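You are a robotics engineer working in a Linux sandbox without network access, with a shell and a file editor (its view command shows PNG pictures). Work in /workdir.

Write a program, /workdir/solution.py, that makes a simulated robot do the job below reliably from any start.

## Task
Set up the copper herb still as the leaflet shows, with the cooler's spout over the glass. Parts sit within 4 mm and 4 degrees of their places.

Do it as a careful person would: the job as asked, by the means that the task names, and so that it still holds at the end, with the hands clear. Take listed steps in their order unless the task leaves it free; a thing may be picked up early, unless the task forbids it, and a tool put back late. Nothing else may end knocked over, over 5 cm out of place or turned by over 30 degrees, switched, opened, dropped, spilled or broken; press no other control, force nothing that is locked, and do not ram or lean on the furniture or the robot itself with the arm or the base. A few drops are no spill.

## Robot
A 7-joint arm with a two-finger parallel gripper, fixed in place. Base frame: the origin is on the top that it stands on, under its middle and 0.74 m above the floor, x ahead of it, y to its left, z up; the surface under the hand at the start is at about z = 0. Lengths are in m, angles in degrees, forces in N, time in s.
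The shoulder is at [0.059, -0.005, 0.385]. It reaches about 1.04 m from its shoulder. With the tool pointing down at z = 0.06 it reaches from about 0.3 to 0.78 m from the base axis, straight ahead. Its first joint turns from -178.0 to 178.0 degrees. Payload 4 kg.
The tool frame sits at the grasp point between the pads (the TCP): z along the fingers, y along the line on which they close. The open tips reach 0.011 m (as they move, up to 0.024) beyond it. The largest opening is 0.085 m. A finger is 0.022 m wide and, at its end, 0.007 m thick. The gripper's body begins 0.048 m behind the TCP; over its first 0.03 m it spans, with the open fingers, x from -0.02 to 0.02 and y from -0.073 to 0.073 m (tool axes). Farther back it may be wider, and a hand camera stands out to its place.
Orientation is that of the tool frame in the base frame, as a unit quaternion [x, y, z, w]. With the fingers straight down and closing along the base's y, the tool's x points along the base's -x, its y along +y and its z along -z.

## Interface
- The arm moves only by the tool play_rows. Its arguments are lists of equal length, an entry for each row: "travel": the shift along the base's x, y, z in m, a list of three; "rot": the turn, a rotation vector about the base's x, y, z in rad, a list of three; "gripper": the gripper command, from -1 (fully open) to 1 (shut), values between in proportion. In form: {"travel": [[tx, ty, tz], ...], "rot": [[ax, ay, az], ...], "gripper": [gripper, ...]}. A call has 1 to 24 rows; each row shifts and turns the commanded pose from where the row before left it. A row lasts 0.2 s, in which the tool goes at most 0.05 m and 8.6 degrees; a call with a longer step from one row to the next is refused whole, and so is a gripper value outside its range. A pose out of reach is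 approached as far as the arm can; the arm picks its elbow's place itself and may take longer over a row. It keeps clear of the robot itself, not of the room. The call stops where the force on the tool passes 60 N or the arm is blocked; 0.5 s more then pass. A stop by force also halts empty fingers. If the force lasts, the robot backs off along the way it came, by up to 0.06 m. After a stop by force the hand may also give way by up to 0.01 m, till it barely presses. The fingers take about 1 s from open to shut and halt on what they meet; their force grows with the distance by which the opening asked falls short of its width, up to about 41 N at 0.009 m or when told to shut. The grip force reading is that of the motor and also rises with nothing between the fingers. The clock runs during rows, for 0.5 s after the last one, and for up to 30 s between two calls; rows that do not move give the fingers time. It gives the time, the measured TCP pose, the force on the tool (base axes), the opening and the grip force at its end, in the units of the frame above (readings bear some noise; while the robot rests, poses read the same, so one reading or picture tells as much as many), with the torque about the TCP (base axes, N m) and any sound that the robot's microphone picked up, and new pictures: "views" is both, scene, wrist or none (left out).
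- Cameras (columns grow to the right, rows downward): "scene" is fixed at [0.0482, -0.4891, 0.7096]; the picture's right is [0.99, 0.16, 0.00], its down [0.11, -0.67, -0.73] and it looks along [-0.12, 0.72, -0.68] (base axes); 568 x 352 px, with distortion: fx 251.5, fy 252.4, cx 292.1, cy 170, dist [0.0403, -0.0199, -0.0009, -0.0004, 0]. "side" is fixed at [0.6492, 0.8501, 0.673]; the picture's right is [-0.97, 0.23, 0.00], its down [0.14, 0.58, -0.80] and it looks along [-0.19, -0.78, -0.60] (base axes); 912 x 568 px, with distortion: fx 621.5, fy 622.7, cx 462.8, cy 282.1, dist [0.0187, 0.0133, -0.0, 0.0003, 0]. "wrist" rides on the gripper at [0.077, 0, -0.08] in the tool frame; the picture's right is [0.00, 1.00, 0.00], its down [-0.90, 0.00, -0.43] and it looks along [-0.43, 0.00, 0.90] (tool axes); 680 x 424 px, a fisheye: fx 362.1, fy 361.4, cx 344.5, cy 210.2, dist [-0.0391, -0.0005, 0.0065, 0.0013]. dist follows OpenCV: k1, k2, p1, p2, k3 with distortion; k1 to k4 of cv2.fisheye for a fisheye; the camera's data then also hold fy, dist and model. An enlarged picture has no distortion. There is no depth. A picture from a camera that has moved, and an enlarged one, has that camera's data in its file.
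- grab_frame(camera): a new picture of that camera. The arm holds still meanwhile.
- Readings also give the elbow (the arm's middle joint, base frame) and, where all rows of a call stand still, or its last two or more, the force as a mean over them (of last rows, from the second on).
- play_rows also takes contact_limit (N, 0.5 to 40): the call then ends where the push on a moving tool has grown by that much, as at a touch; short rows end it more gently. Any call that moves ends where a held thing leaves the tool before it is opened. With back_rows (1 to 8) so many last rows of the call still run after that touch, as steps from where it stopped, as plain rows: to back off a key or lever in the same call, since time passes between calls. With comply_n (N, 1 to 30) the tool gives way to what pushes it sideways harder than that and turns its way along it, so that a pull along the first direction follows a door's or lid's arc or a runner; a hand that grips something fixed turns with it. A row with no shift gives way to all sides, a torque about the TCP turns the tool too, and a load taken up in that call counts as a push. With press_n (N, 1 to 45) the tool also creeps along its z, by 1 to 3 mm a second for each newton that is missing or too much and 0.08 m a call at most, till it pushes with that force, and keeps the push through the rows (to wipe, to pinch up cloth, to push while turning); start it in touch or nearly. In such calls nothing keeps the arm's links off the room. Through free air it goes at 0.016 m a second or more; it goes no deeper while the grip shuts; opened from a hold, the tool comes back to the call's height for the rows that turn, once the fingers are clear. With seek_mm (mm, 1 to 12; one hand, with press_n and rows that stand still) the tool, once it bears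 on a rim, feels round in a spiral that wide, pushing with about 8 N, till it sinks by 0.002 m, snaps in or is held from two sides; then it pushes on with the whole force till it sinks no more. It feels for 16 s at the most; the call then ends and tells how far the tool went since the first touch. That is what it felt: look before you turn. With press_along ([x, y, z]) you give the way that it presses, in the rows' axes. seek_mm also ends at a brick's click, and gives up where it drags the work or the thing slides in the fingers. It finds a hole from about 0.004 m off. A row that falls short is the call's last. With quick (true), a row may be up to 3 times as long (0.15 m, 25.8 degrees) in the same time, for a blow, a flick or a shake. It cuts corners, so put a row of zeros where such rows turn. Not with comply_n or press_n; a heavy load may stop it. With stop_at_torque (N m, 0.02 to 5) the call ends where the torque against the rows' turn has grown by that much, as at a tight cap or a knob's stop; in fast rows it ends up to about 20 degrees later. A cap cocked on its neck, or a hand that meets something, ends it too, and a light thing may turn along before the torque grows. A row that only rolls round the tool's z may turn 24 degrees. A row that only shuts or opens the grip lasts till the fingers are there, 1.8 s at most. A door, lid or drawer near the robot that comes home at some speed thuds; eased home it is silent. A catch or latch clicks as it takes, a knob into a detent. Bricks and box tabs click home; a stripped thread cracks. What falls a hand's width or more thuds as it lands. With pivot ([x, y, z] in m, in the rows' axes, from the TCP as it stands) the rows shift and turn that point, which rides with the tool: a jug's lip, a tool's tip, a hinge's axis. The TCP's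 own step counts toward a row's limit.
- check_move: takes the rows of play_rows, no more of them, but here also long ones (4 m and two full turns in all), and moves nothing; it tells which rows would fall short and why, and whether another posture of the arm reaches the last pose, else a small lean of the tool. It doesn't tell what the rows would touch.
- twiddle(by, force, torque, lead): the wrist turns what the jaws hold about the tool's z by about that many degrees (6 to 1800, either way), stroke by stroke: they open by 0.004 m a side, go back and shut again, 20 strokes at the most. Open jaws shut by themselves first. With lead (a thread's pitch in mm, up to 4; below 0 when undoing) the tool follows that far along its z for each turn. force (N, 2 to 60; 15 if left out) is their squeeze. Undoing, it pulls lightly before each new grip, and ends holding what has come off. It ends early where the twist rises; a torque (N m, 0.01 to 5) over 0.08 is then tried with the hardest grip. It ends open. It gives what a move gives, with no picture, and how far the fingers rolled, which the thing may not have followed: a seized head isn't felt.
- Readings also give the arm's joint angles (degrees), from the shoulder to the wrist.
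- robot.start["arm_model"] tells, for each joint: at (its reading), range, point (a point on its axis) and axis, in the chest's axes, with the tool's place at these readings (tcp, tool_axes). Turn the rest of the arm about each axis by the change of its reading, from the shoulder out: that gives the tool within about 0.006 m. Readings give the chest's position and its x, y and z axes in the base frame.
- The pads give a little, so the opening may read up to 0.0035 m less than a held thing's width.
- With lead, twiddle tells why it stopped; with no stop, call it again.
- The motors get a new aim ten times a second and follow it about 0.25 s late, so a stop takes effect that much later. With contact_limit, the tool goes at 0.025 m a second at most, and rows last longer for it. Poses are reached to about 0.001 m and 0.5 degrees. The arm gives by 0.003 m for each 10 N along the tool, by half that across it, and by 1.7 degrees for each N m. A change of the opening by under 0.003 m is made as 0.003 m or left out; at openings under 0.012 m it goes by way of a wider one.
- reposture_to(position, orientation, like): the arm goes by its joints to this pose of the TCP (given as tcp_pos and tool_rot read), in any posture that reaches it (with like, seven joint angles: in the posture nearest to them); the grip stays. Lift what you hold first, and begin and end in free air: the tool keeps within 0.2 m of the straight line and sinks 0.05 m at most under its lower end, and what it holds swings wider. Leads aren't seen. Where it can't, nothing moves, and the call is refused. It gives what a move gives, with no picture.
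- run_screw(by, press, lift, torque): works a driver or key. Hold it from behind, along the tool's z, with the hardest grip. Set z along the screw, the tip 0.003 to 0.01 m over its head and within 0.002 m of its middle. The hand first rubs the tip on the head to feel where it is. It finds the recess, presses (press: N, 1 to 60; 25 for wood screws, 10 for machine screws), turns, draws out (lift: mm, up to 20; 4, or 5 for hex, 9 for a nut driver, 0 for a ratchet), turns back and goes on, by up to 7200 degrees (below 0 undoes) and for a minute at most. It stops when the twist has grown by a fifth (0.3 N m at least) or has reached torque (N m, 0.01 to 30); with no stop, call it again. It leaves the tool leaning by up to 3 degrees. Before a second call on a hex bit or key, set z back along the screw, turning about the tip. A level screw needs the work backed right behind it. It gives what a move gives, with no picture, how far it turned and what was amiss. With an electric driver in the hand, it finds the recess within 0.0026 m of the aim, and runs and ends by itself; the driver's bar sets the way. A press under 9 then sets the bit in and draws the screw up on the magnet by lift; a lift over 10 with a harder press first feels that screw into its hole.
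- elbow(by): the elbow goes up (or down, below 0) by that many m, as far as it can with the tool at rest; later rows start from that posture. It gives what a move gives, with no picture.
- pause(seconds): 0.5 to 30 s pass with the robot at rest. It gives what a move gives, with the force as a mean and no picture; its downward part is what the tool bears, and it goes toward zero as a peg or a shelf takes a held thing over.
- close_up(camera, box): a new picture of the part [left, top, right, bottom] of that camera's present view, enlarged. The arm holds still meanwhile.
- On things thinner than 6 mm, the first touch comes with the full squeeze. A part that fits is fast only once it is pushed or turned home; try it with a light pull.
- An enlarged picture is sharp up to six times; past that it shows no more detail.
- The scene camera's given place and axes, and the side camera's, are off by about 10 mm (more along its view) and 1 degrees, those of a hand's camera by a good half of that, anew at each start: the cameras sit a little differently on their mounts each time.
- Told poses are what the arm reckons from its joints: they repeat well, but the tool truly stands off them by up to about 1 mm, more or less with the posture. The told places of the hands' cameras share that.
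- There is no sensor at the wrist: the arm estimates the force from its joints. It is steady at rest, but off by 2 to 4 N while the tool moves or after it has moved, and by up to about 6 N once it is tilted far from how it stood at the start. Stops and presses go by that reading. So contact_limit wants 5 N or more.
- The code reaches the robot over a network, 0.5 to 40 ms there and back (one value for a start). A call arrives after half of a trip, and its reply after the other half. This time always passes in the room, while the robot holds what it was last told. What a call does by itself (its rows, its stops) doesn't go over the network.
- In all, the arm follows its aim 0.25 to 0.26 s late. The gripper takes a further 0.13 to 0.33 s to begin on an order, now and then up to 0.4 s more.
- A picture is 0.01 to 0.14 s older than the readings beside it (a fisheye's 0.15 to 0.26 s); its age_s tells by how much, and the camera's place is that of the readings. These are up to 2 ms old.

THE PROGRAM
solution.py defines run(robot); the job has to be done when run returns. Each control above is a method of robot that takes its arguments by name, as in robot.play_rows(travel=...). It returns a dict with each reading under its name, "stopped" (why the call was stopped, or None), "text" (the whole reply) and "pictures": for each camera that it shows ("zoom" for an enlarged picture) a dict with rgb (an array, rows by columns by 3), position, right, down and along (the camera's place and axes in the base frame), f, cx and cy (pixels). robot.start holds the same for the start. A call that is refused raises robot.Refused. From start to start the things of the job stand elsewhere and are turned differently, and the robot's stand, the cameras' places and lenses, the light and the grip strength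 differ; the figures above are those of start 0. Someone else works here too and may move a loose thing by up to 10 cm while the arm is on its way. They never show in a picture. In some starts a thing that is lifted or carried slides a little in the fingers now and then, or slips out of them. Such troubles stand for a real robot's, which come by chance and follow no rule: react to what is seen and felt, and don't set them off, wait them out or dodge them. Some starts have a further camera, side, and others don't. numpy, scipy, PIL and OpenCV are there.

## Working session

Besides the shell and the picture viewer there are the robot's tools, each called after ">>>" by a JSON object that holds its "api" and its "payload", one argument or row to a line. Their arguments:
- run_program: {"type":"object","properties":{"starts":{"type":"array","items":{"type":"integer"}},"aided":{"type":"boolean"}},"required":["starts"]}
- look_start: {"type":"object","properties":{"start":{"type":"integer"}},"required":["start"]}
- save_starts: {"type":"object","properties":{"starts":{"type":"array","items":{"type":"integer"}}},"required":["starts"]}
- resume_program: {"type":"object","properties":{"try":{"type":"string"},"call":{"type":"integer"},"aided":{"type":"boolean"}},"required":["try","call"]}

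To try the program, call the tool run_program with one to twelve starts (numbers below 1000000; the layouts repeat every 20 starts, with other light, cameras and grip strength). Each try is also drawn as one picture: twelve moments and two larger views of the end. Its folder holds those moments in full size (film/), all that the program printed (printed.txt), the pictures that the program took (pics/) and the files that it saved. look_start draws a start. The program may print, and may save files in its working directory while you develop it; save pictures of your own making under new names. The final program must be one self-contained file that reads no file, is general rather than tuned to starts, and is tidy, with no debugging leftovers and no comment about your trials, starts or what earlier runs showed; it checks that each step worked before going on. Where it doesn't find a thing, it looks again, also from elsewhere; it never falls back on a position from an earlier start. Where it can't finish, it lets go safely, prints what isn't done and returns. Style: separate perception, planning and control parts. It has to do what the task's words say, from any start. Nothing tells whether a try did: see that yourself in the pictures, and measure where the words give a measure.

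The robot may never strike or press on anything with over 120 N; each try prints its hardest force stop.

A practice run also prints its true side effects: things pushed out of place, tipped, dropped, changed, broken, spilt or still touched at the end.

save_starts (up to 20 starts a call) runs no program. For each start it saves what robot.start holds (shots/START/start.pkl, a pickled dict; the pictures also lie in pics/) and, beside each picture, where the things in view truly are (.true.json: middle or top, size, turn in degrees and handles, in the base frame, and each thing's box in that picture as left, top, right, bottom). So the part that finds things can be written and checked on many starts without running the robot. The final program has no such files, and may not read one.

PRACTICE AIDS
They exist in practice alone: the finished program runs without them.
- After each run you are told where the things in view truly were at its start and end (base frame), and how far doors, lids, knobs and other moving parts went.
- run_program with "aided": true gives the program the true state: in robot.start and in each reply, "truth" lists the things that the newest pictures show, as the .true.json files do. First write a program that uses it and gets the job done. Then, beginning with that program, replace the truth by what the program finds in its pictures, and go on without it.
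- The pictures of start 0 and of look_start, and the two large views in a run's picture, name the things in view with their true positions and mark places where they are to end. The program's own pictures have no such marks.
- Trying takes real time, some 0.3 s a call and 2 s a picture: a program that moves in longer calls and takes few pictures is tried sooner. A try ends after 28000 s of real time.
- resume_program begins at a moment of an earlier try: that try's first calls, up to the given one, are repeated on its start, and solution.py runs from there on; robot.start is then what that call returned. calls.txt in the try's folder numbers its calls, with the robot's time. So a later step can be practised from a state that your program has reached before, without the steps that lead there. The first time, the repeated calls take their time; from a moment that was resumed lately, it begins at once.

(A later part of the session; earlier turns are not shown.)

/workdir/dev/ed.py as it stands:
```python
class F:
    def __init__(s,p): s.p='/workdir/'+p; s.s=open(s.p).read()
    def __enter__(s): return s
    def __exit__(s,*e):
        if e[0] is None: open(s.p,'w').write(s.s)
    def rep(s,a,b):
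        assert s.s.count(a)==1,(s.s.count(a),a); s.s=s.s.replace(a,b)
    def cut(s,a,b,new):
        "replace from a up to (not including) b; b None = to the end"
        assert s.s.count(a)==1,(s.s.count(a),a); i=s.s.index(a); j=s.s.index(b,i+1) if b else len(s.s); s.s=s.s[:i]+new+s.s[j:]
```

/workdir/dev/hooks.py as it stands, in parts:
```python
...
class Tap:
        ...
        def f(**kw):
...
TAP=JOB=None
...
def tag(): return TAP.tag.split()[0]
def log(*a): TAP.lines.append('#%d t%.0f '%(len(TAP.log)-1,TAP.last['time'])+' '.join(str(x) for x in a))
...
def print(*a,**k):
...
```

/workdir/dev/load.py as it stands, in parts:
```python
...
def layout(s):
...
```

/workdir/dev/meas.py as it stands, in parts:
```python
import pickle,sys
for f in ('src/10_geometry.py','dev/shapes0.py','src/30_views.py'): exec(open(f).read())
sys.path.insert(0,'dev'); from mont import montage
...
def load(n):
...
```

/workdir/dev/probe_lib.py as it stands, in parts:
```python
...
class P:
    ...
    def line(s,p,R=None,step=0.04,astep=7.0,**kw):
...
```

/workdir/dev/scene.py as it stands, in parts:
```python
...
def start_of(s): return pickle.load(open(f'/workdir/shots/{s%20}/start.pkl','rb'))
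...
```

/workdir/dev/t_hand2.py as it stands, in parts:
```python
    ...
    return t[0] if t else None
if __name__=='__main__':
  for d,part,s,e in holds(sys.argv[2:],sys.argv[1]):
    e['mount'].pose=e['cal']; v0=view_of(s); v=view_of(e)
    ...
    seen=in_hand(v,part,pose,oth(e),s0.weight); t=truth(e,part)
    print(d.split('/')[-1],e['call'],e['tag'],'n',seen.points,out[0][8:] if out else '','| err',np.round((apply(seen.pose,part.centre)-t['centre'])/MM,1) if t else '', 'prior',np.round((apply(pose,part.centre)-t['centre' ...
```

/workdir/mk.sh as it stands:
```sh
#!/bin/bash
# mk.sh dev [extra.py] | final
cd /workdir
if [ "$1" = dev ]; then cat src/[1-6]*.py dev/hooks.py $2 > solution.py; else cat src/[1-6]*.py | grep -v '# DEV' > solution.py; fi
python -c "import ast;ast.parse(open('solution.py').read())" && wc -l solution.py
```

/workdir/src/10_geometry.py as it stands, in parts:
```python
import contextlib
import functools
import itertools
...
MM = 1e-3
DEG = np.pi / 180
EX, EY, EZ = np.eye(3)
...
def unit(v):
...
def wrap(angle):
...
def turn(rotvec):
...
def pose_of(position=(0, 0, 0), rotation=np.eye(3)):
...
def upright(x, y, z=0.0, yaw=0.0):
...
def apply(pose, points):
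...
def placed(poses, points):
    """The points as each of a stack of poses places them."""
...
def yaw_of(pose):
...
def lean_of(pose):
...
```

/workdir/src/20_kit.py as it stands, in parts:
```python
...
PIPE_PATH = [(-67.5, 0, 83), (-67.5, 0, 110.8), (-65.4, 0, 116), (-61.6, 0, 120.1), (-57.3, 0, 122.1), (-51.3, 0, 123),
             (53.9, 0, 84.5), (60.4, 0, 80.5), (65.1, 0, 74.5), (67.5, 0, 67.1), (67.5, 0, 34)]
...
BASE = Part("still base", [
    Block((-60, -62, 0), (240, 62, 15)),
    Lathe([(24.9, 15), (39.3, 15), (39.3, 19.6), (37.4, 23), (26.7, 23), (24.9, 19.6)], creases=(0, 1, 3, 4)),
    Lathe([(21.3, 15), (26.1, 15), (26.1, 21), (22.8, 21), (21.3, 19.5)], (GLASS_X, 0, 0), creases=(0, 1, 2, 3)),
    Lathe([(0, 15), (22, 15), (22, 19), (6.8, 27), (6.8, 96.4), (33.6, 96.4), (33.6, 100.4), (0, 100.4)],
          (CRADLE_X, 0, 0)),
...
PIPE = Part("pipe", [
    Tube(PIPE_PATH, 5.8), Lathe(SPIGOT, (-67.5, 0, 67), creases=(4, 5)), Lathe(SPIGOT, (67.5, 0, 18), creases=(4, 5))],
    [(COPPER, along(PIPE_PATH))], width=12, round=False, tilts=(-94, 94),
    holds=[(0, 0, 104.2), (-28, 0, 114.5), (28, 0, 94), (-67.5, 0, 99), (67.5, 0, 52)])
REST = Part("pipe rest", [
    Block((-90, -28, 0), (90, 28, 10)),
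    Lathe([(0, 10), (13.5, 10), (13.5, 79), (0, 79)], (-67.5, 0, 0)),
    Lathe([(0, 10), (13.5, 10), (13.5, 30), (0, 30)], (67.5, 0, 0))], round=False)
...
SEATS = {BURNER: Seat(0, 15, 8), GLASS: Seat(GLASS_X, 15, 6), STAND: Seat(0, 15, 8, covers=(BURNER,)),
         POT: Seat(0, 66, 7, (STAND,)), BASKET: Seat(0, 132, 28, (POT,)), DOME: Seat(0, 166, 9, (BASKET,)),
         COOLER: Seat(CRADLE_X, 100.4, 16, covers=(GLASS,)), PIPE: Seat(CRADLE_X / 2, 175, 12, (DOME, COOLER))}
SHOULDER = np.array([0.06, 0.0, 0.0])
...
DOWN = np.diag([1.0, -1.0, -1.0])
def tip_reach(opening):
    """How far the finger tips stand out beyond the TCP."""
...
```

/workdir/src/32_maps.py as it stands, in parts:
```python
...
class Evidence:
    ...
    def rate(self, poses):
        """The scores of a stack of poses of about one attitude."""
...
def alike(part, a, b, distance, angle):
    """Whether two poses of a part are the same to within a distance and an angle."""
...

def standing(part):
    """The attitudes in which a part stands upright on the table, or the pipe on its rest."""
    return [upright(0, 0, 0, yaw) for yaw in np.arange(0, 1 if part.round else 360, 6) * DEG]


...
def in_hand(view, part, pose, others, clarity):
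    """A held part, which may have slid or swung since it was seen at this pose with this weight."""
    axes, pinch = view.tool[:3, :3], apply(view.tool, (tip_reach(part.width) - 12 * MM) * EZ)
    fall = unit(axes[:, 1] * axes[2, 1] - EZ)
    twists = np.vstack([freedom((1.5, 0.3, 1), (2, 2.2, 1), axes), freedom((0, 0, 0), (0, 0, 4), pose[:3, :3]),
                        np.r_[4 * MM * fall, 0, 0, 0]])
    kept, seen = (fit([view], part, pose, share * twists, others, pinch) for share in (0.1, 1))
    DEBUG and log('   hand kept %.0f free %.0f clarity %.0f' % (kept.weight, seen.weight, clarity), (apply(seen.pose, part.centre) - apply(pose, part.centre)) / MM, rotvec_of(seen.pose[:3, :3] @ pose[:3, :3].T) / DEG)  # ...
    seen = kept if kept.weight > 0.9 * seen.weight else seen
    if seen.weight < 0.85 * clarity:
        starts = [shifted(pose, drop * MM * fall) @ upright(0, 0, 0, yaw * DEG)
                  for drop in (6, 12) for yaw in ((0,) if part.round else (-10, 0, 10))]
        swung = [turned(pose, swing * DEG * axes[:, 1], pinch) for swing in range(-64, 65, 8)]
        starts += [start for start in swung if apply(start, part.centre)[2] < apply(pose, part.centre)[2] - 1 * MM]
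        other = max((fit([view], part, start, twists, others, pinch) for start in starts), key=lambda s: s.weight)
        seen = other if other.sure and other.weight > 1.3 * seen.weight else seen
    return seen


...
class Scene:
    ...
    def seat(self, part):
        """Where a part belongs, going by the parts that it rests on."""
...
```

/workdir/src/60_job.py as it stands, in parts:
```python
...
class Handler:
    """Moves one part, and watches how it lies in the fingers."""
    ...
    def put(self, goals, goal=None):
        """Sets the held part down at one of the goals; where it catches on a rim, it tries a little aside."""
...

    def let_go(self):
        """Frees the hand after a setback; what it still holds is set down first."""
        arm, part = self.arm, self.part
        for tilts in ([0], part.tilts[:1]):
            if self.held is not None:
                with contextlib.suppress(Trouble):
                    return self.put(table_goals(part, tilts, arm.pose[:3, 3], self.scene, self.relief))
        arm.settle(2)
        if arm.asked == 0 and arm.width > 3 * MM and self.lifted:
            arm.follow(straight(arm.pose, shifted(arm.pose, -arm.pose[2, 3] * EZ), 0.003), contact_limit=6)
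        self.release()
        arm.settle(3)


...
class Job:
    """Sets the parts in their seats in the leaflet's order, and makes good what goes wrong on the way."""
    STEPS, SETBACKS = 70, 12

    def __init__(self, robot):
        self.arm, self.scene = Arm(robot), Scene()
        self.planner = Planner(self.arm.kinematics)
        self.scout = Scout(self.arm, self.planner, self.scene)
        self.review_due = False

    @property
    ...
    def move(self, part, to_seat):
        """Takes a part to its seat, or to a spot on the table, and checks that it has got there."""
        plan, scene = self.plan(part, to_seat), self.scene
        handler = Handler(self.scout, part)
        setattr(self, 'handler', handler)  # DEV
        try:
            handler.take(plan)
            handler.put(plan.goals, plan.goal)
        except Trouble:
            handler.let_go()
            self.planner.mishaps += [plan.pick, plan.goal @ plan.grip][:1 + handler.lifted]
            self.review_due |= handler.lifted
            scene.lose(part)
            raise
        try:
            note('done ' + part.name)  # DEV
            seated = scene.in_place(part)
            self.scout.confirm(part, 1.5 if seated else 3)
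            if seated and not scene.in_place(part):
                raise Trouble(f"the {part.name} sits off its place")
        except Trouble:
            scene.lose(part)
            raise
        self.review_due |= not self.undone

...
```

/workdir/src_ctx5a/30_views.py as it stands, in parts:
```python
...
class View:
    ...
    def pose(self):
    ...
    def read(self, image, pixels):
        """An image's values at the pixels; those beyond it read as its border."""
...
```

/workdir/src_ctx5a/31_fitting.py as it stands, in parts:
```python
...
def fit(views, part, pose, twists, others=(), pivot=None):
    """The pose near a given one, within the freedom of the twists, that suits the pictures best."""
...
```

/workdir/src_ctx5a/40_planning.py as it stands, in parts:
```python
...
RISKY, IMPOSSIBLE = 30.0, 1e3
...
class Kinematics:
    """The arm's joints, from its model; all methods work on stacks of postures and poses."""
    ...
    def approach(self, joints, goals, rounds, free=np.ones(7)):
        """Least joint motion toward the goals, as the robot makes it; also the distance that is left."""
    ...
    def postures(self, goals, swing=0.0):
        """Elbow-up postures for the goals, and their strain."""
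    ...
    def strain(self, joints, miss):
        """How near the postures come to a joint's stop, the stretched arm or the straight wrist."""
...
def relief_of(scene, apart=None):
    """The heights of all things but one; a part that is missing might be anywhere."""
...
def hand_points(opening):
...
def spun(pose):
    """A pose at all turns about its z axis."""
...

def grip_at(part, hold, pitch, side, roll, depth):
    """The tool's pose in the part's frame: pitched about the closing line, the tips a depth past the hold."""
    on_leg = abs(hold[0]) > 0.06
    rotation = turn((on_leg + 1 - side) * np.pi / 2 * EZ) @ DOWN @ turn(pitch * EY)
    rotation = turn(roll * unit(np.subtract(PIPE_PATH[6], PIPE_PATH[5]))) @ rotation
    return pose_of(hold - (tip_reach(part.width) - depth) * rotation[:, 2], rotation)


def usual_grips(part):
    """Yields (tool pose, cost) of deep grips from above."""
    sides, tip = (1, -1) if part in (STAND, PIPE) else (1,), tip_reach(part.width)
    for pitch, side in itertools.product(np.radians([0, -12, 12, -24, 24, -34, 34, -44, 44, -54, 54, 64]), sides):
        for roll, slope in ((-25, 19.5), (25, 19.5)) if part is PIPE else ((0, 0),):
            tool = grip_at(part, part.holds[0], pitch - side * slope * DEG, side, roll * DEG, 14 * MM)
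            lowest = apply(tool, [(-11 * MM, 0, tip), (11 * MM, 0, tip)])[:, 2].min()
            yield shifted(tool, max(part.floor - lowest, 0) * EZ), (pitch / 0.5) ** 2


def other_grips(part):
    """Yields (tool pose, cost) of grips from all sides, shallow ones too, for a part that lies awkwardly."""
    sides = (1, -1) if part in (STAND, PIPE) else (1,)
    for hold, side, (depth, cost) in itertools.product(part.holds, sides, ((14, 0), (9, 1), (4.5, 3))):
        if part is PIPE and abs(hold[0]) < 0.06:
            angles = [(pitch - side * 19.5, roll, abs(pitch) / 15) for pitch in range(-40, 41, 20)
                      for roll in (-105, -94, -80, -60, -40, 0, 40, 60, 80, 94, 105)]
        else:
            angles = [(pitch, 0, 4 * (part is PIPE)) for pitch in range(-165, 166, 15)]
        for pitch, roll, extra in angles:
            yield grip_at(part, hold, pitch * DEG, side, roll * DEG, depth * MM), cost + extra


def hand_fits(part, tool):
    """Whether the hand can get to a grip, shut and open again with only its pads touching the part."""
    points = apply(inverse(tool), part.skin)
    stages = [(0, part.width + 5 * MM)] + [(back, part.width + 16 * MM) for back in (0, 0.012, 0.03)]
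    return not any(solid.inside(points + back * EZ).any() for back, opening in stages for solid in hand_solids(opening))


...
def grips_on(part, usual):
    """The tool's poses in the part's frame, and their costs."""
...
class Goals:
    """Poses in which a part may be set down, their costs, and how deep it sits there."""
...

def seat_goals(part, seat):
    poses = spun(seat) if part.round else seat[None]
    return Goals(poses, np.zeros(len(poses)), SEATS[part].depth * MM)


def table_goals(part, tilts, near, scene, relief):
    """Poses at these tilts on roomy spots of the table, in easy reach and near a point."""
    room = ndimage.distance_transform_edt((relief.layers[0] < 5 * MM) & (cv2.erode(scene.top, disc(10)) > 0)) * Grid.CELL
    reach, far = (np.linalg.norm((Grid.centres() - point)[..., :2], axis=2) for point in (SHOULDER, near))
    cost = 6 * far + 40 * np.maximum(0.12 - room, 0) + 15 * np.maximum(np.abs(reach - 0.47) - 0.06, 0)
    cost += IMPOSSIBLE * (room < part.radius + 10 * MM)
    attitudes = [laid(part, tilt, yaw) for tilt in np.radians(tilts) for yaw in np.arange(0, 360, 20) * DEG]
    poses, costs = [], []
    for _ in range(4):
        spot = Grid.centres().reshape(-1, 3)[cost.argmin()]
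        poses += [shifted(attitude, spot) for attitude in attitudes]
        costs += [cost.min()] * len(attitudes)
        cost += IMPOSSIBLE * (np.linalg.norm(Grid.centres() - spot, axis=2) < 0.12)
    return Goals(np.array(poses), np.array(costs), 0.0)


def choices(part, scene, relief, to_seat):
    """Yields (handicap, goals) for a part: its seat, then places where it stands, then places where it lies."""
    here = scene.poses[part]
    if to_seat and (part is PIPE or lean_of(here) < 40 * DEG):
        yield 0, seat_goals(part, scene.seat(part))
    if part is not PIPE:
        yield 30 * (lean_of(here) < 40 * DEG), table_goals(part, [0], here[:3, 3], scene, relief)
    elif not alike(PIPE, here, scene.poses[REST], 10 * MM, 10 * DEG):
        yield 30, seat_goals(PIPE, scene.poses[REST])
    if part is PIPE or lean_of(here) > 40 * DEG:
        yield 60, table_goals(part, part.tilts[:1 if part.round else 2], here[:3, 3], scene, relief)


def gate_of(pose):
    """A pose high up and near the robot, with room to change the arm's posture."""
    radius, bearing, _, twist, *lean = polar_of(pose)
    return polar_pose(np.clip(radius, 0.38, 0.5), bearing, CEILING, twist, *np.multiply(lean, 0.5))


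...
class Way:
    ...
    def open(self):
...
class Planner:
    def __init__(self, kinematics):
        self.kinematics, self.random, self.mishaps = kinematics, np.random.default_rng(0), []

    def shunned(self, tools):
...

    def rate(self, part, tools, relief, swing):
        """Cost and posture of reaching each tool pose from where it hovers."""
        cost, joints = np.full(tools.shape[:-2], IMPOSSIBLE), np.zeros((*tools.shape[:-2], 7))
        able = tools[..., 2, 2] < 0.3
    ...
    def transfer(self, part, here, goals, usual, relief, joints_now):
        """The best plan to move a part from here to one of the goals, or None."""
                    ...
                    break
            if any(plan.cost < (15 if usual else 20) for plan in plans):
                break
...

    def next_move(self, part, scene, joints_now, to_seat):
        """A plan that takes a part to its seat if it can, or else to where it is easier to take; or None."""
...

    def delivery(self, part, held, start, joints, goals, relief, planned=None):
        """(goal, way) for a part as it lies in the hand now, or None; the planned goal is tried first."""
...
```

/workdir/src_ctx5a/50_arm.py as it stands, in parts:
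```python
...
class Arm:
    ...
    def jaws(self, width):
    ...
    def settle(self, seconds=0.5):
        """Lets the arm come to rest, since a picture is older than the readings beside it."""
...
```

```bash
cd /workdir && PYTHONPATH=dev python - <<'EOF'
from ed import F
with F('src/32_maps.py') as f:
    f.rep("""    seen = kept if kept.weight > 0.9 * seen.weight else seen
""","""    if kept.weight > 0.9 * seen.weight:
        seen = kept
    else:
        seen = max(seen, fit([view], part, seen.pose, twists, others, pinch), key=lambda s: s.weight)
""")
with F('dev/t_hand2.py') as f:
    f.rep("k<2:","k<2 and e['call']<400:")
    f.rep("    print(d.split","    er=(apply(seen.pose,part.centre)-t['centre'])/MM; pr=(apply(pose,part.centre)-t['centre'])/MM; ALL.setdefault(part.name,[]).append(np.r_[er,abs(lean_of(seen.pose)/DEG-t['tilt'])])\n    if np.abs(er).max()>2.2 or abs(lean_of(seen.pose)/DEG-t['tilt'])>1.8: print(d.split")
    f.rep("if __name__=='__main__':","ALL={}\nif __name__=='__main__':")
open('/workdir/dev/t_hand2.py','a').write("  for n,a in ALL.items(): print(n,len(a),'rms',np.sqrt(np.mean(np.square(a),axis=0)))\n")
EOF
python dev/t_hand2.py '' 020 021 2>&1 | tail -14; cat dev/t_rescue.py; python - <<'EOF'
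import pickle,numpy as np
s=pickle.load(open('/workdir/shots/0/start.pkl','rb')); print(s['arm_model']['range']); print(np.round(s['arm_model']['point'],3).tolist())
EOF
ls runs/*/scene.pkl | wc -l
```

```text
spirit burner 17 rms [0.54 0.57 0.46 0.28]
glass 21 rms [0.53 0.59 0.81 0.34]
pot stand 21 rms [0.7  0.61 0.71 0.35]
pot 18 rms [0.6  0.62 0.68 0.3 ]
herb basket 20 rms [0.6  0.9  0.52 0.22]
dome 18 rms [0.68 0.54 0.62 0.33]
cooler 23 rms [0.51 0.6  0.58 0.38]
pipe 19 rms [0.73 0.82 0.55 0.57]
exec(open('/workdir/dev/scene.py').read())
rng=np.random.default_rng(int(sys.argv[1])); RUNS='013_start0 013_start7 013_start12 013_start13 014_start2 014_start3 014_start4 014_start5 014_start6 014_start19'.split()
for name in sys.argv[3:]:
  part=BY[name.split(':')[0]]; tilt=float(name.split(':')[1]); out=[]; t0=time.time()
  for n in range(int(sys.argv[2])):
    sc,P=scene_of('runs/'+RUNS[n%10]); q=P.kinematics.home; src=sc.poses[part][:3,3]
    for p in SEATS:
        if p is part: break
        sc.poses[p]=sc.seat(p)
    rel=Relief(sc.bodies(part),sc.clutter_heights)
    while True:
        u=rng.uniform(); spot=(u*src+(1-u)*sc.seat(part)[:3,3]+rng.normal(0,.06,3))*(1,1,0)
        pose=shifted(laid(part,tilt*DEG*(rng.choice([-1,1]) if part is PIPE else 1),rng.uniform(0,6.28)),spot)
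        if part is COOLER:
            pose=pose@upright(0,0,0,rng.choice([-20,200])*DEG); pose=shifted(pose,(.029-pose[2,3])*EZ)
        if (rel.layers[0][Grid.cells(apply(pose,part.skin))]<.003).all() and sc.top[Grid.cells(spot)]: break
    sc.poses[part]=pose; s='r%.2f:'%np.linalg.norm(spot-SHOULDER)
    for k in range(4):
        p=P.next_move(part,sc,q,True)
        if not p: s+='NONE'; break
        sc.poses[part]=p.goal; done=sc.in_place(part)
        s+='%s%.0f(%.0f>%.0f)'%('S' if done else 'R' if p.goals.depth else 'U' if lean_of(p.goal)<.1 else 'L',p.cost,180-lean_of(p.here@p.grip)/DEG,180-lean_of(p.goal@p.grip)/DEG)
        if done: break
    out.append(s)
  print(name,'%.0fs'%(time.time()-t0),' '.join(out),flush=True)
[[-175.0, 175.0], [-126.0, 126.0], [-175.0, 175.0], [2.0, 145.0], [-175.0, 175.0], [-117.0, 117.0], [-175.0, 175.0]]
[[0.06, 0.0, -0.128], [0.059, -0.005, 0.0], [0.178, -0.034, 0.172], [0.294, -0.051, 0.346], [0.445, 0.084, 0.293], [0.523, 0.15, 0.265], [0.522, 0.15, 0.098]]
22
```

```bash
cd /workdir && cat > /tmp/c.py <<'EOF'
exec(open('/workdir/dev/scene.py').read())
K=Kinematics(start_of(0)); rng=np.random.default_rng(0)
print('seat radius',[round(np.linalg.norm((layout(s)[BASE]@upright(.0675,0))[:2,3]-SHOULDER[:2]),2) for s in range(20)])
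print('base yaw vs radial',[round(wrap(yaw_of(layout(s)[BASE])-np.arctan2(*((layout(s)[BASE]@upright(.0675,0))[:2,3]-SHOULDER[:2])[::-1]))/DEG) for s in range(20)])
az=np.arange(0,181,20)
print('approach azimuth vs outward',az)
for r in (.4,.5,.6):
  for tilt in (45,60,90):
    rows=[]
    for roll in (90,) if tilt==90 else (0,180):
        G=np.array([pose_of(SHOULDER+(r,0,.29),turn(a*DEG*EZ)@turn(-tilt*DEG*EY)@DOWN@turn(roll*DEG*EZ)) for a in az])
        a=np.min([K.postures(G,s)[1] for s in (0,-.6,.6,-1.2,1.2)],axis=0)
        seeds=rng.uniform(K.low,K.high,(300,7)); seeds[:,1]=rng.uniform(-.5,1.5,300); seeds[:,2]*=.5; seeds[:,0]*=.4
        b=[K.strain(*K.approach(seeds,np.tile(g,(300,1,1)),40)).min() for g in G]
        print('r',r,'tilt',tilt,'roll',roll,np.minimum(a,99).round().astype(int),np.minimum(b,99).round().astype(int))
EOF
python /tmp/c.py
```

```text
seat radius [np.float64(0.33), np.float64(0.23), np.float64(0.47), np.float64(0.43), np.float64(0.42), np.float64(0.51), np.float64(0.32), np.float64(0.32), np.float64(0.41), np.float64(0.32), np.float64(0.48), np.float64(0.38), np.float64(0.57), np.float64(0.38), np.float64(0.47), np.float64(0.3), np.float64(0.53), np.float64(0.45), np.float64(0.39), np.float64(0.51)]
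base yaw vs radial [106, 65, 79, 69, 15, -25, 55, 103, 148, 127, -6, 120, 80, 77, 48, -74, 83, 57, 0, -156]
approach azimuth vs outward [  0  20  40  60  80 100 120 140 160 180]
r 0.4 tilt 45 roll 0 [99 33  1  0  0  0  0  0  1 33] [99 32  1  0  0  0  0  0  1  3]
r 0.4 tilt 45 roll 180 [99 33  1  0  0  0  0  0  1  2] [99 32  1  0  0  0  0  0  1  2]
r 0.4 tilt 60 roll 0 [99 99  3  0  0  0  0  2 99 99] [99 99  1  0  0  0  0  2 99 99]
r 0.4 tilt 60 roll 180 [99 99  2  0  0  0  0  2 99 99] [99 99  2  0  0  0  0  2 99 99]
r 0.4 tilt 90 roll 90 [99 99  1  0  0  0  1 99 99 99] [99 99  1  0  0  0  1 99 99 99]
r 0.5 tilt 45 roll 0 [ 0  0  0  0  0  0  0 33 99 99] [ 0  0  0  0  0  0  0 33 99 99]
r 0.5 tilt 45 roll 180 [ 1  0  0  0  0  0  0 33 99 99] [ 0  0  0  0  0  0  0 33 99 99]
r 0.5 tilt 60 roll 0 [37  2  0  0  0  0  1 99 99 99] [32  1  0  0  0  0  1 99 99 99]
r 0.5 tilt 60 roll 180 [37  1  0  0  0  0  1 99 99 99] [32  1  0  0  0  0  1 99 99 99]
r 0.5 tilt 90 roll 90 [99 32  0  0  0  0 99 99 99 99] [99  3  0  0  0  0 99 99 99 99]
r 0.6 tilt 45 roll 0 [ 0  0  0  0  0  0 99 99 99 99] [ 0  0  0  0  0  0 99 99 99 99]
r 0.6 tilt 45 roll 180 [ 0  0  0  0  0  0 99 99 99 99] [ 0  0  0  0  0  0 99 99 99 99]
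r 0.6 tilt 60 roll 0 [ 0  0  0  0  0  0 99 99 99 99] [ 0  0  0  0  0  0 99 99 99 99]
r 0.6 tilt 60 roll 180 [ 0  0  0  0  0  0 99 99 99 99] [ 0  0  0  0  0  0 99 99 99 99]
r 0.6 tilt 90 roll 90 [ 5  0  0  0  0 35 99 99 99 99] [ 1  0  0  0  0 34 99 99 99 99]
```

```bash
cd /workdir && PYTHONPATH=dev python - <<'EOF'
from ed import F
with F('src/40_planning.py') as f:
    f.cut('def grip_at(','def usual_grips','''def grip_at(part, hold, pitch, side, roll, depth, aside=0.0):
    """The tool's pose in the part's frame, pitched about the closing line.

    The hold lies a depth behind the finger tips, and aside from the middle of the pads.
    """
    on_leg = abs(hold[0]) > 0.06
    rotation = turn((on_leg + 1 - side) * np.pi / 2 * EZ) @ DOWN @ turn(pitch * EY)
    rotation = turn(roll * unit(np.subtract(PIPE_PATH[6], PIPE_PATH[5]))) @ rotation
    return pose_of(hold - rotation @ (aside, 0, tip_reach(part.width) - depth), rotation)


''')
    f.cut("    for hold, side, (depth, cost) in itertools","def hand_fits",'''    pinches = ((14, 0, 0), (9, 0, 1), (4.5, 0, 3), (3.5, 7.5, 4), (3.5, -7.5, 4))
    for hold, side, (depth, aside, cost) in itertools.product(part.holds, sides, pinches):
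        if part is PIPE and abs(hold[0]) < 0.06:
            rolls = (-94, 94) if aside else (-105, -94, -80, -60, -40, 0, 40, 60, 80, 94, 105)
            angles = [(pitch - side * 19.5, roll, abs(pitch) / 15) for pitch in range(-54, 55, 18) for roll in rolls]
        else:
            angles = [(pitch, 0, 4 * (part is PIPE)) for pitch in range(-165, 166, 15)]
        for pitch, roll, extra in angles:
            yield grip_at(part, hold, pitch * DEG, side, roll * DEG, depth * MM, aside * MM), cost + extra


''')
    f.cut('def choices(','def gate_of','''def upright_goals(part, scene, relief, to_seat):
    """Yields the ways of standing that bring a part nearer to its seat: that itself, or a spot on the table."""
    here = scene.poses[part]
    fallen = lean_of(here) > 40 * DEG
    if to_seat:
        yield seat_goals(part, scene.seat(part), 10 * (fallen and part is not PIPE))
    if part is not PIPE:
        yield table_goals(part, [0], here[:3, 3], scene, relief, 30 * (not fallen))
    elif not alike(PIPE, here, scene.poses[REST], 10 * MM, 10 * DEG):
        yield seat_goals(PIPE, scene.poses[REST], 30 * to_seat)


''')
    f.rep('''def seat_goals(part, seat):
    poses = spun(seat) if part.round else seat[None]
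    return Goals(poses, np.zeros(len(poses)), SEATS[part].depth * MM)''','''def seat_goals(part, seat, handicap=0.0):
    poses = spun(seat) if part.round else seat[None]
    return Goals(poses, np.full(len(poses), float(handicap)), SEATS[part].depth * MM)''')
    f.rep("def table_goals(part, tilts, near, scene, relief):","def table_goals(part, tilts, near, scene, relief, handicap=0.0):")
    f.rep("np.array(costs), 0.0)","np.array(costs) + handicap, 0.0)")
    f.rep("if any(plan.cost < (15 if usual else 20) for plan in plans):","if any(plan.cost < goals.costs.min() + (15 if usual else 20) for plan in plans):")
    f.cut("    def next_move(","    def delivery(",'''    def stopovers(self, part, scene, relief, onward):
        """Places where a part may be laid down, each with the cost of getting on from there to the onward goals."""
        goals = table_goals(part, part.tilts[:1 if part.round else 2], scene.poses[part][:3, 3], scene, relief, 15)
        grips, cost = grips_on(part, False)
        attitudes = np.array([spun(pose) if part.round else pose[None] for pose in goals.poses])
        samples = attitudes[::len(attitudes) // 8 + 1].reshape(-1, 4, 4)
        useful = np.flatnonzero(((samples @ grips[:, None])[..., 2, 2] < -0.4).any(axis=1))
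        raise NotImplementedError

    def next_move(self, part, scene, joints_now, to_seat):
        """A plan that takes a part to its seat if it can, or else to where it is easier to take; or None."""
        here, relief, best = scene.poses[part], relief_of(scene, part), None
        for goals in sorted(upright_goals(part, scene, relief, to_seat), key=lambda goals: goals.costs.min()):
            for usual, extra in ((True, 0), (False, 6)):
                if best and best.cost < goals.costs.min() + extra + 10:
                    return best
                plan = self.transfer(part, here, goals, usual, relief, joints_now)
                if plan:
                    plan.cost += extra
                    best = best if best and best.cost < plan.cost else plan
        return best

''')
EOF
timeout 550 python dev/t_rescue.py 0 10 pipe:94 dome:120 2>&1 | tail
```

```text
pipe:94 39s r0.43:NONE r0.46:S49(64>30) r0.78:NONE r0.22:R490(64>30)S2(31>31) r0.41:R48(20>87)S7(24>24) r0.54:NONE r0.47:S31(34>60) r0.69:S19(38>81) r0.46:NONE r0.61:NONE
dome:120 69s r0.22:S24(20>105) r0.49:S28(20>105) r0.79:U16(45>75)S0(12>12) r0.55:S26(15>105) r0.68:S30(33>90) r0.79:NONE r0.31:S26(20>105) r0.89:NONE r0.19:NONE r0.63:NONE
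```

```bash
cd /workdir && PYTHONPATH=dev python - <<'EOF'
from ed import F
with F('src/40_planning.py') as f:
    f.cut("    def stopovers(","    def delivery(",'''    def stopovers(self, part, tilt, onward, scene, relief):
        """Spots to lay a part down on at a tilt, each at the cost of getting it from there to the onward goals."""
        goals = table_goals(part, [tilt], scene.poses[part][:3, 3], scene, relief, 15 * (1 + self.detours[part]))
        grips, cost = grips_on(part, False)
        clear = placed(goals.poses[0] @ grips, hand_points(part.width))[..., 2].min(axis=1) > 1 * MM
        grips = grips[clear]
        cost = cost[clear] + np.min([np.min(self.rate(part, end.poses @ grips[:, None], relief)[0] + end.costs, axis=1)
                                     for end in onward], axis=0, initial=IMPOSSIBLE)
        best = np.argsort(cost)[:50]
        goals.costs += np.min(self.rate(part, goals.poses @ grips[best, None], relief)[0] + cost[best, None], axis=0,
                              initial=IMPOSSIBLE)
        return goals

    def next_move(self, part, scene, joints_now, to_seat):
        """A plan that takes a part to its seat if it can, or else to where it is easier to take; or None."""
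        here, relief, plans = scene.poses[part], relief_of(scene, part), []

        def worth_trying(cost):
            return cost + 10 < min((plan.cost for plan in plans), default=IMPOSSIBLE)

        def consider(goals):
            for usual, handicap in ((True, 0), (False, 6)):
                if worth_trying(goals.costs.min() + handicap):
                    plan = self.transfer(part, here, goals, usual, relief, joints_now)
                    if plan:
                        plan.cost += handicap
                        plans.append(plan)

        onward = sorted(upright_goals(part, scene, relief, to_seat), key=lambda goals: goals.costs.min())
        for goals in onward:
            consider(goals)
        for sign in (1, -1):
            if has_fallen(here) and worth_trying(30):
                consider(self.stopovers(part, sign * part.tilts[0], onward, scene, relief))
        best = min(plans, key=lambda plan: plan.cost, default=None)
        self.detours[part] += bool(best) and has_fallen(best.goal)
        return best

''')
    f.rep("def rate(self, part, tools, relief, swing):","def rate(self, part, tools, relief, swing=0.0):")
    f.rep("        self.kinematics, self.random, self.mishaps = kinematics, np.random.default_rng(0), []\n","        self.kinematics, self.random = kinematics, np.random.default_rng(0)\n        self.mishaps, self.detours = [], collections.Counter()\n")
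    f.rep("    fallen = lean_of(here) > 40 * DEG\n","    fallen = has_fallen(here)\n")
with F('src/32_maps.py') as f:
    f.rep("def standing(part):","def has_fallen(pose):\n    return lean_of(pose) > 40 * DEG\n\n\ndef standing(part):")
with F('src/10_geometry.py') as f:
    f.rep("import contextlib\n","import collections\nimport contextlib\n")
with F('dev/t_rescue.py') as f:
    f.rep("out.append(s)","out.append(s+'/%.0fs'%(time.time()-t1))")
    f.rep("    sc.poses[part]=pose; s=","    t1=time.time(); sc.poses[part]=pose; s=")
EOF
(timeout 560 python dev/t_rescue.py 0 10 pipe:94 2>&1 | tail -5) & (timeout 560 python dev/t_rescue.py 0 10 dome:120 2>&1 | tail -5); wait
```

```text
pipe:94 116s r0.43:L39(11>11)S20(64>30)/14s r0.46:L36(2>2)S16(64>30)/10s r0.78:L73(26>26)R81(49>45)S10(26>26)/20s r0.22:L37(20>20)S53(34>105)/20s r0.41:R48(20>87)S7(24>24)/9s r0.54:L41(11>11)S18(64>30)/14s r0.47:S31(34>60)/4s r0.69:S19(38>81)/1s r0.46:L35(2>2)S24(49>45)/13s r0.61:L38(2>2)S18(49>45)/12s
dome:120 128s r0.18:S21(33>90)/14s r0.69:L36(13>0)S22(30>90)/16s r0.78:L39(13>0)U13(45>75)S0(12>12)/20s r0.48:S28(20>105)/8s r0.64:S24(15>105)/9s r0.67:S19(15>105)/6s r0.20:S92(47>75)/27s r0.87:NONE/9s r0.22:NONE/15s r0.28:U21(47>75)S0(0>0)/3s
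```

```bash
cd /workdir && cat > dev/inject.py <<'EOF'

_bear=Handler.bear
def bear(self,way,**o):
    rng=np.random.default_rng(int(abs(hash(str(TAP.start['tcp_pos'])+self.part.name)))%2**31) if 0 else np.random.default_rng()
    todo=TAP.__dict__.setdefault('todo',set(DROP))
    if self.part.name in todo and tag()=='shut' and self.lifted and len(way)>3:
        todo.discard(self.part.name); k=max(1,int(len(way)*rng.uniform(.15,.8)))
        _bear(self,way[:k]); log('INJECT',self.part.name,self.scene.poses[self.part][:3,3]/MM)
        self.arm.jaws(self.part.width+12*MM); self.arm.jaws(0); way=[]
    return _bear(self,way,**o)
Handler.bear=bear
EOF
PYTHONPATH=dev python - <<'EOF'
from ed import F
with F('src/60_job.py') as f:
    f.cut("    def let_go(self):","        arm.settle(2)",'''    def let_go(self, origin):
        """Frees the hand after a setback; what it still holds is set down first, if need be where it came from."""
        arm, part = self.arm, self.part
        if self.held is not None:
            tilts = [[0]] * (part is not PIPE) + [[sign * part.tilts[0] for sign in (1, -1)]]
            places = [table_goals(part, some, arm.pose[:3, 3], self.scene, self.relief) for some in tilts]
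            for goals in (*places[:-1], seat_goals(part, origin), places[-1]):
                with contextlib.suppress(Trouble):
                    return self.put(goals) if self.held is not None else None
''')
EOF
python - <<'EOF'
import sys; sys.path.insert(0,'/workdir/dev')
from ed import F
with F('src/60_job.py') as f:
    f.cut("    def let_go(self, origin):","        arm.settle(2)",'''    def refuges(self, origin):
        """Yields places to set the part down: upright on the table, where it came from, or on its side."""
        spots = functools.partial(table_goals, self.part, near=self.arm.pose[:3, 3], scene=self.scene, relief=self.relief)
        if self.part is not PIPE:
            yield spots([0])
        yield seat_goals(self.part, origin)
        yield spots([self.part.tilts[0], -self.part.tilts[0]])

    def let_go(self, origin):
        """Frees the hand after a setback; what it still holds is set down first."""
        arm = self.arm
        for goals in self.refuges(origin):
            if self.held is None:
                break
            with contextlib.suppress(Trouble):
                return self.put(goals)
''')
    f.rep("handler.let_go()","handler.let_go(plan.here)")
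    f.rep("STEPS, SETBACKS = 70, 12","STEPS, SETBACKS = 50, 12")
EOF
echo "DROP=['pipe']" > /tmp/d.py; ./mk.sh dev "/tmp/d.py dev/inject.py"
```

```text
2128 solution.py
```

>>> {"api": "run_program", "payload": {
  "starts": [60,61,62,63,64,65],
  "aided": true
}}

```text
start 60: the program ran to its end; ended at 1084 s after 509 calls; force stops 0; side effects: none; picture: runs/022_start60/film.png
truly, at the start (base frame, m): still base middle [0.355, 0.137, 0.058], turned 127.0 degrees; spirit burner middle [0.512, 0.245, 0.02], turned -6.0 degrees; iron pot stand middle [0.684, 0.347, 0.029], turned -154.0 degrees; copper still pot middle [0.68, 0.142, 0.047], turned -151.0 degrees; herb basket middle [0.811, 0.286, 0.022], turned -132.0 degrees; copper onion dome middle [0.153, -0.149, 0.044], turned 145.0 degrees; liqueur glass middle [0.231, -0.259, 0.034], turned 147.0 degrees; copper cooler middle [0.391, -0.158, 0.053], turned -104.0 degrees; swan neck pipe middle [0.546, -0.008, 0.074], turned -136.0 degrees; leaflet middle [0.659, -0.21, 0.133], turned -139.0 degrees; pipe rest middle [0.546, -0.008, 0.04], turned -136.0 degrees; lid middle [0.474, -0.445, 0.167], turned -135.0 degrees; glass storage jar middle [0.474, -0.445, 0.082], turned -135.0 degrees; funnel middle [0.311, -0.41, 0.063], turned -115.0 degrees
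truly, at the end (base frame, m): still base middle [0.355, 0.137, 0.058], turned 127.0 degrees; spirit burner middle [0.41, 0.064, 0.035], turned -28.0 degrees; iron pot stand middle [0.409, 0.063, 0.044], turned -115.0 degrees; copper still pot middle [0.408, 0.064, 0.113], turned -151.0 degrees; herb basket middle [0.408, 0.064, 0.154], turned 162.0 degrees; copper onion dome middle [0.409, 0.064, 0.21], turned -110.0 degrees; liqueur glass middle [0.289, 0.225, 0.049], turned -71.0 degrees; copper cooler middle [0.317, 0.19, 0.153], turned 126.0 degrees; swan neck pipe middle [0.369, 0.119, 0.249], turned 126.0 degrees
#152 Setback: the herb basket slipped out of the fingers.
#349 Setback: the pipe slipped out of the fingers.
#453 Setback: the pipe is not where it should be.

start 61: the program ran to its end; ended at 762 s after 366 calls; force stops 0; side effects: none; picture: runs/022_start61/film.png
truly, at the start (base frame, m): still base middle [0.299, 0.001, 0.058], turned 60.0 degrees; spirit burner middle [0.554, 0.139, 0.02], turned 75.0 degrees; iron pot stand middle [0.611, 0.263, 0.029], turned -143.0 degrees; copper still pot middle [0.536, -0.019, 0.047], turned -136.0 degrees; herb basket middle [0.632, 0.075, 0.022], turned -156.0 degrees; copper onion dome middle [0.051, -0.191, 0.044], turned 127.0 degrees; liqueur glass middle [0.07, -0.302, 0.034], turned -25.0 degrees; copper cooler middle [0.261, -0.303, 0.053], turned -10.0 degrees; swan neck pipe middle [0.383, -0.192, 0.074], turned -165.0 degrees; ball of twine middle [0.757, 0.219, 0.035], turned -135.0 degrees; pipe rest middle [0.383, -0.192, 0.04], turned -165.0 degrees
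truly, at the end (base frame, m): still base middle [0.299, 0.001, 0.058], turned 60.0 degrees; spirit burner middle [0.253, -0.077, 0.035], turned 59.0 degrees; iron pot stand middle [0.253, -0.078, 0.044], turned -98.0 degrees; copper still pot middle [0.252, -0.079, 0.113], turned -167.0 degrees; herb basket middle [0.252, -0.079, 0.154], turned 99.0 degrees; copper onion dome middle [0.252, -0.078, 0.21], turned -157.0 degrees; liqueur glass middle [0.357, 0.096, 0.049], turned 124.0 degrees; copper cooler middle [0.333, 0.056, 0.153], turned 60.0 degrees; swan neck pipe middle [0.287, -0.02, 0.249], turned 59.0 degrees; pipe rest middle [0.384, -0.193, 0.04], turned -164.0 degrees; leaflet middle [0.578, -0.338, 0.133], turned -140.0 degrees
#155 Setback: the pot is not where it should be.
#284 Setback: the pipe slipped out of the fingers.

start 62: the program ran to its end; ended at 814 s after 371 calls; force stops 0; side effects: none; picture: runs/022_start62/film.png
truly, at the start (base frame, m): still base middle [0.162, -0.462, 0.058], turned -1.0 degrees; spirit burner middle [0.203, -0.046, 0.02], turned 12.0 degrees; iron pot stand middle [0.161, -0.232, 0.029], turned -23.0 degrees; copper still pot middle [0.378, -0.146, 0.047], turned 4.0 degrees; herb basket middle [0.392, 0.017, 0.022], turned 71.0 degrees; copper onion dome middle [0.155, -0.705, 0.044], turned 13.0 degrees; liqueur glass middle [0.315, -0.673, 0.034], turned 113.0 degrees; copper cooler middle [0.157, -0.581, 0.053], turned 172.0 degrees; swan neck pipe middle [0.426, -0.385, 0.074], turned -89.0 degrees; pipe rest middle [0.426, -0.385, 0.04], turned -89.0 degrees
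truly, at the end (base frame, m): still base middle [0.162, -0.462, 0.058], turned -1.0 degrees; spirit burner middle [0.072, -0.46, 0.035], turned -95.0 degrees; iron pot stand middle [0.071, -0.46, 0.044], turned -68.0 degrees; copper still pot middle [0.07, -0.46, 0.113], turned -56.0 degrees; herb basket middle [0.07, -0.46, 0.154], turned -139.0 degrees; copper onion dome middle [0.071, -0.46, 0.21], turned 13.0 degrees; liqueur glass middle [0.274, -0.465, 0.049], turned 68.0 degrees; copper cooler middle [0.227, -0.464, 0.153], turned -1.0 degrees; swan neck pipe middle [0.139, -0.462, 0.249], turned -1.0 degrees
#221 Setback: the pipe slipped out of the fingers.
#257 The cooler seems to be out of place.

start 63: the program ran to its end; ended at 708 s after 329 calls; force stops 0; side effects: none; picture: runs/022_start63/film.png
truly, at the start (base frame, m): still base middle [0.429, -0.228, 0.058], turned 35.0 degrees; spirit burner middle [0.431, -0.008, 0.02], turned -43.0 degrees; iron pot stand middle [0.317, 0.062, 0.029], turned 100.0 degrees; copper still pot middle [0.532, 0.072, 0.047], turned -55.0 degrees; herb basket middle [0.366, 0.2, 0.022], turned 147.0 degrees; copper onion dome middle [0.748, -0.403, 0.044], turned -125.0 degrees; liqueur glass middle [0.58, -0.282, 0.034], turned -156.0 degrees; copper cooler middle [0.758, -0.225, 0.053], turned -92.0 degrees; swan neck pipe middle [0.644, -0.098, 0.074], turned -60.0 degrees; pipe rest middle [0.644, -0.098, 0.04], turned -60.0 degrees; leaflet middle [0.809, 0.087, 0.133], turned -50.0 degrees
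truly, at the end (base frame, m): still base middle [0.429, -0.228, 0.058], turned 35.0 degrees; spirit burner middle [0.356, -0.28, 0.035], turned -82.0 degrees; iron pot stand middle [0.355, -0.28, 0.044], turned 62.0 degrees; copper still pot middle [0.354, -0.279, 0.113], turned -25.0 degrees; herb basket middle [0.354, -0.279, 0.154], turned -123.0 degrees; copper onion dome middle [0.354, -0.279, 0.21], turned -64.0 degrees; liqueur glass middle [0.521, -0.163, 0.049], turned -151.0 degrees; copper cooler middle [0.482, -0.19, 0.153], turned 36.0 degrees; swan neck pipe middle [0.41, -0.241, 0.249], turned 35.0 degrees
#99 Setback: the pot stand is not where it should be.
#249 Setback: the pipe slipped out of the fingers.

start 64: the program ran to its end; ended at 721 s after 334 calls; force stops 0; side effects: none; picture: runs/022_start64/film.png
truly, at the start (base frame, m): still base middle [0.464, 0.184, 0.058], turned 39.0 degrees; spirit burner middle [0.663, 0.203, 0.02], turned -30.0 degrees; iron pot stand middle [0.797, 0.429, 0.029], turned 139.0 degrees; copper still pot middle [0.75, 0.135, 0.047], turned -132.0 degrees; herb basket middle [0.699, 0.341, 0.022], turned -19.0 degrees; copper onion dome middle [0.298, -0.137, 0.044], turned -101.0 degrees; liqueur glass middle [0.366, -0.023, 0.034], turned 10.0 degrees; copper cooler middle [0.471, -0.151, 0.053], turned 170.0 degrees; swan neck pipe middle [0.577, 0.013, 0.074], turned -150.0 degrees; pipe rest middle [0.577, 0.013, 0.04], turned -150.0 degrees
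truly, at the end (base frame, m): still base middle [0.464, 0.184, 0.058], turned 39.0 degrees; spirit burner middle [0.394, 0.127, 0.035], turned 3.0 degrees; iron pot stand middle [0.394, 0.126, 0.044], turned 57.0 degrees; copper still pot middle [0.394, 0.125, 0.113], turned -177.0 degrees; herb basket middle [0.395, 0.126, 0.154], turned 41.0 degrees; copper onion dome middle [0.395, 0.126, 0.21], turned -56.0 degrees; liqueur glass middle [0.55, 0.254, 0.049], turned 50.0 degrees; copper cooler middle [0.515, 0.225, 0.153], turned 39.0 degrees; swan neck pipe middle [0.447, 0.168, 0.249], turned 40.0 degrees; pipe rest middle [0.577, 0.013, 0.04], turned -150.0 degrees
#51 Setback: the hand didn't get through (stopped in row 19: the force on the tool changed by as much as was asked; the commanded pose now lies on the row's line, as far along as the tool got).
#239 Setback: the pipe slipped out of the fingers.

start 65: the program ran to its end; ended at 1194 s after 459 calls; force stops 0; side effects: none; picture: runs/022_start65/film.png
truly, at the start (base frame, m): still base middle [0.547, 0.222, 0.058], turned 1.0 degrees; spirit burner middle [0.264, 0.337, 0.02], turned -33.0 degrees; iron pot stand middle [0.288, 0.155, 0.029], turned 157.0 degrees; copper still pot middle [0.384, 0.391, 0.047], turned 5.0 degrees; herb basket middle [0.099, 0.29, 0.022], turned 83.0 degrees; copper onion dome middle [0.885, 0.353, 0.044], turned 51.0 degrees; liqueur glass middle [0.73, 0.108, 0.034], turned 58.0 degrees; copper cooler middle [0.75, 0.336, 0.053], turned 99.0 degrees; swan neck pipe middle [0.602, 0.34, 0.074], turned -4.0 degrees; leaflet middle [0.56, 0.631, 0.133], turned -6.0 degrees; wicker basket middle [0.09, 0.61, 0.065], turned 2.0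 degrees; pipe rest middle [0.602, 0.34, 0.04], turned -4.0 degrees; ball of twine middle [0.01, 0.38, 0.035], turned 0.0 degrees
truly, at the end (base frame, m): still base middle [0.547, 0.222, 0.058], turned 1.0 degrees; spirit burner middle [0.458, 0.221, 0.035], turned -63.0 degrees; iron pot stand middle [0.457, 0.221, 0.044], turned 155.0 degrees; copper still pot middle [0.457, 0.221, 0.113], turned -15.0 degrees; herb basket middle [0.456, 0.222, 0.154], turned 22.0 degrees; copper onion dome middle [0.457, 0.221, 0.21], turned 7.0 degrees; liqueur glass middle [0.659, 0.224, 0.049], turned 73.0 degrees; copper cooler middle [0.613, 0.224, 0.153], turned 0.0 degrees; swan neck pipe middle [0.596, 0.235, 0.023], turned 47.0 degrees; pipe rest middle [0.602, 0.341, 0.04], turned -4.0 degrees
#227 Setback: the pipe slipped out of the fingers.
#341 Setback: the arm finds no way to move the pipe.
#351 Setback: the arm finds no way to move the pipe.
#361 Setback: the arm finds no way to move the pipe.
#371 Setback: the arm finds no way to move the pipe.
#381 Setback: the arm finds no way to move the pipe.
#393 Setback: the arm finds no way to move the pipe.
#405 Setback: the arm finds no way to move the pipe.
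#417 Setback: the arm finds no way to move the pipe.
#427 Setback: the arm finds no way to move the pipe.
#437 Setback: the arm finds no way to move the pipe.
#447 Setback: the arm finds no way to move the pipe.
#459 Setback: the arm finds no way to move the pipe.
#459 Not in place: pipe
```

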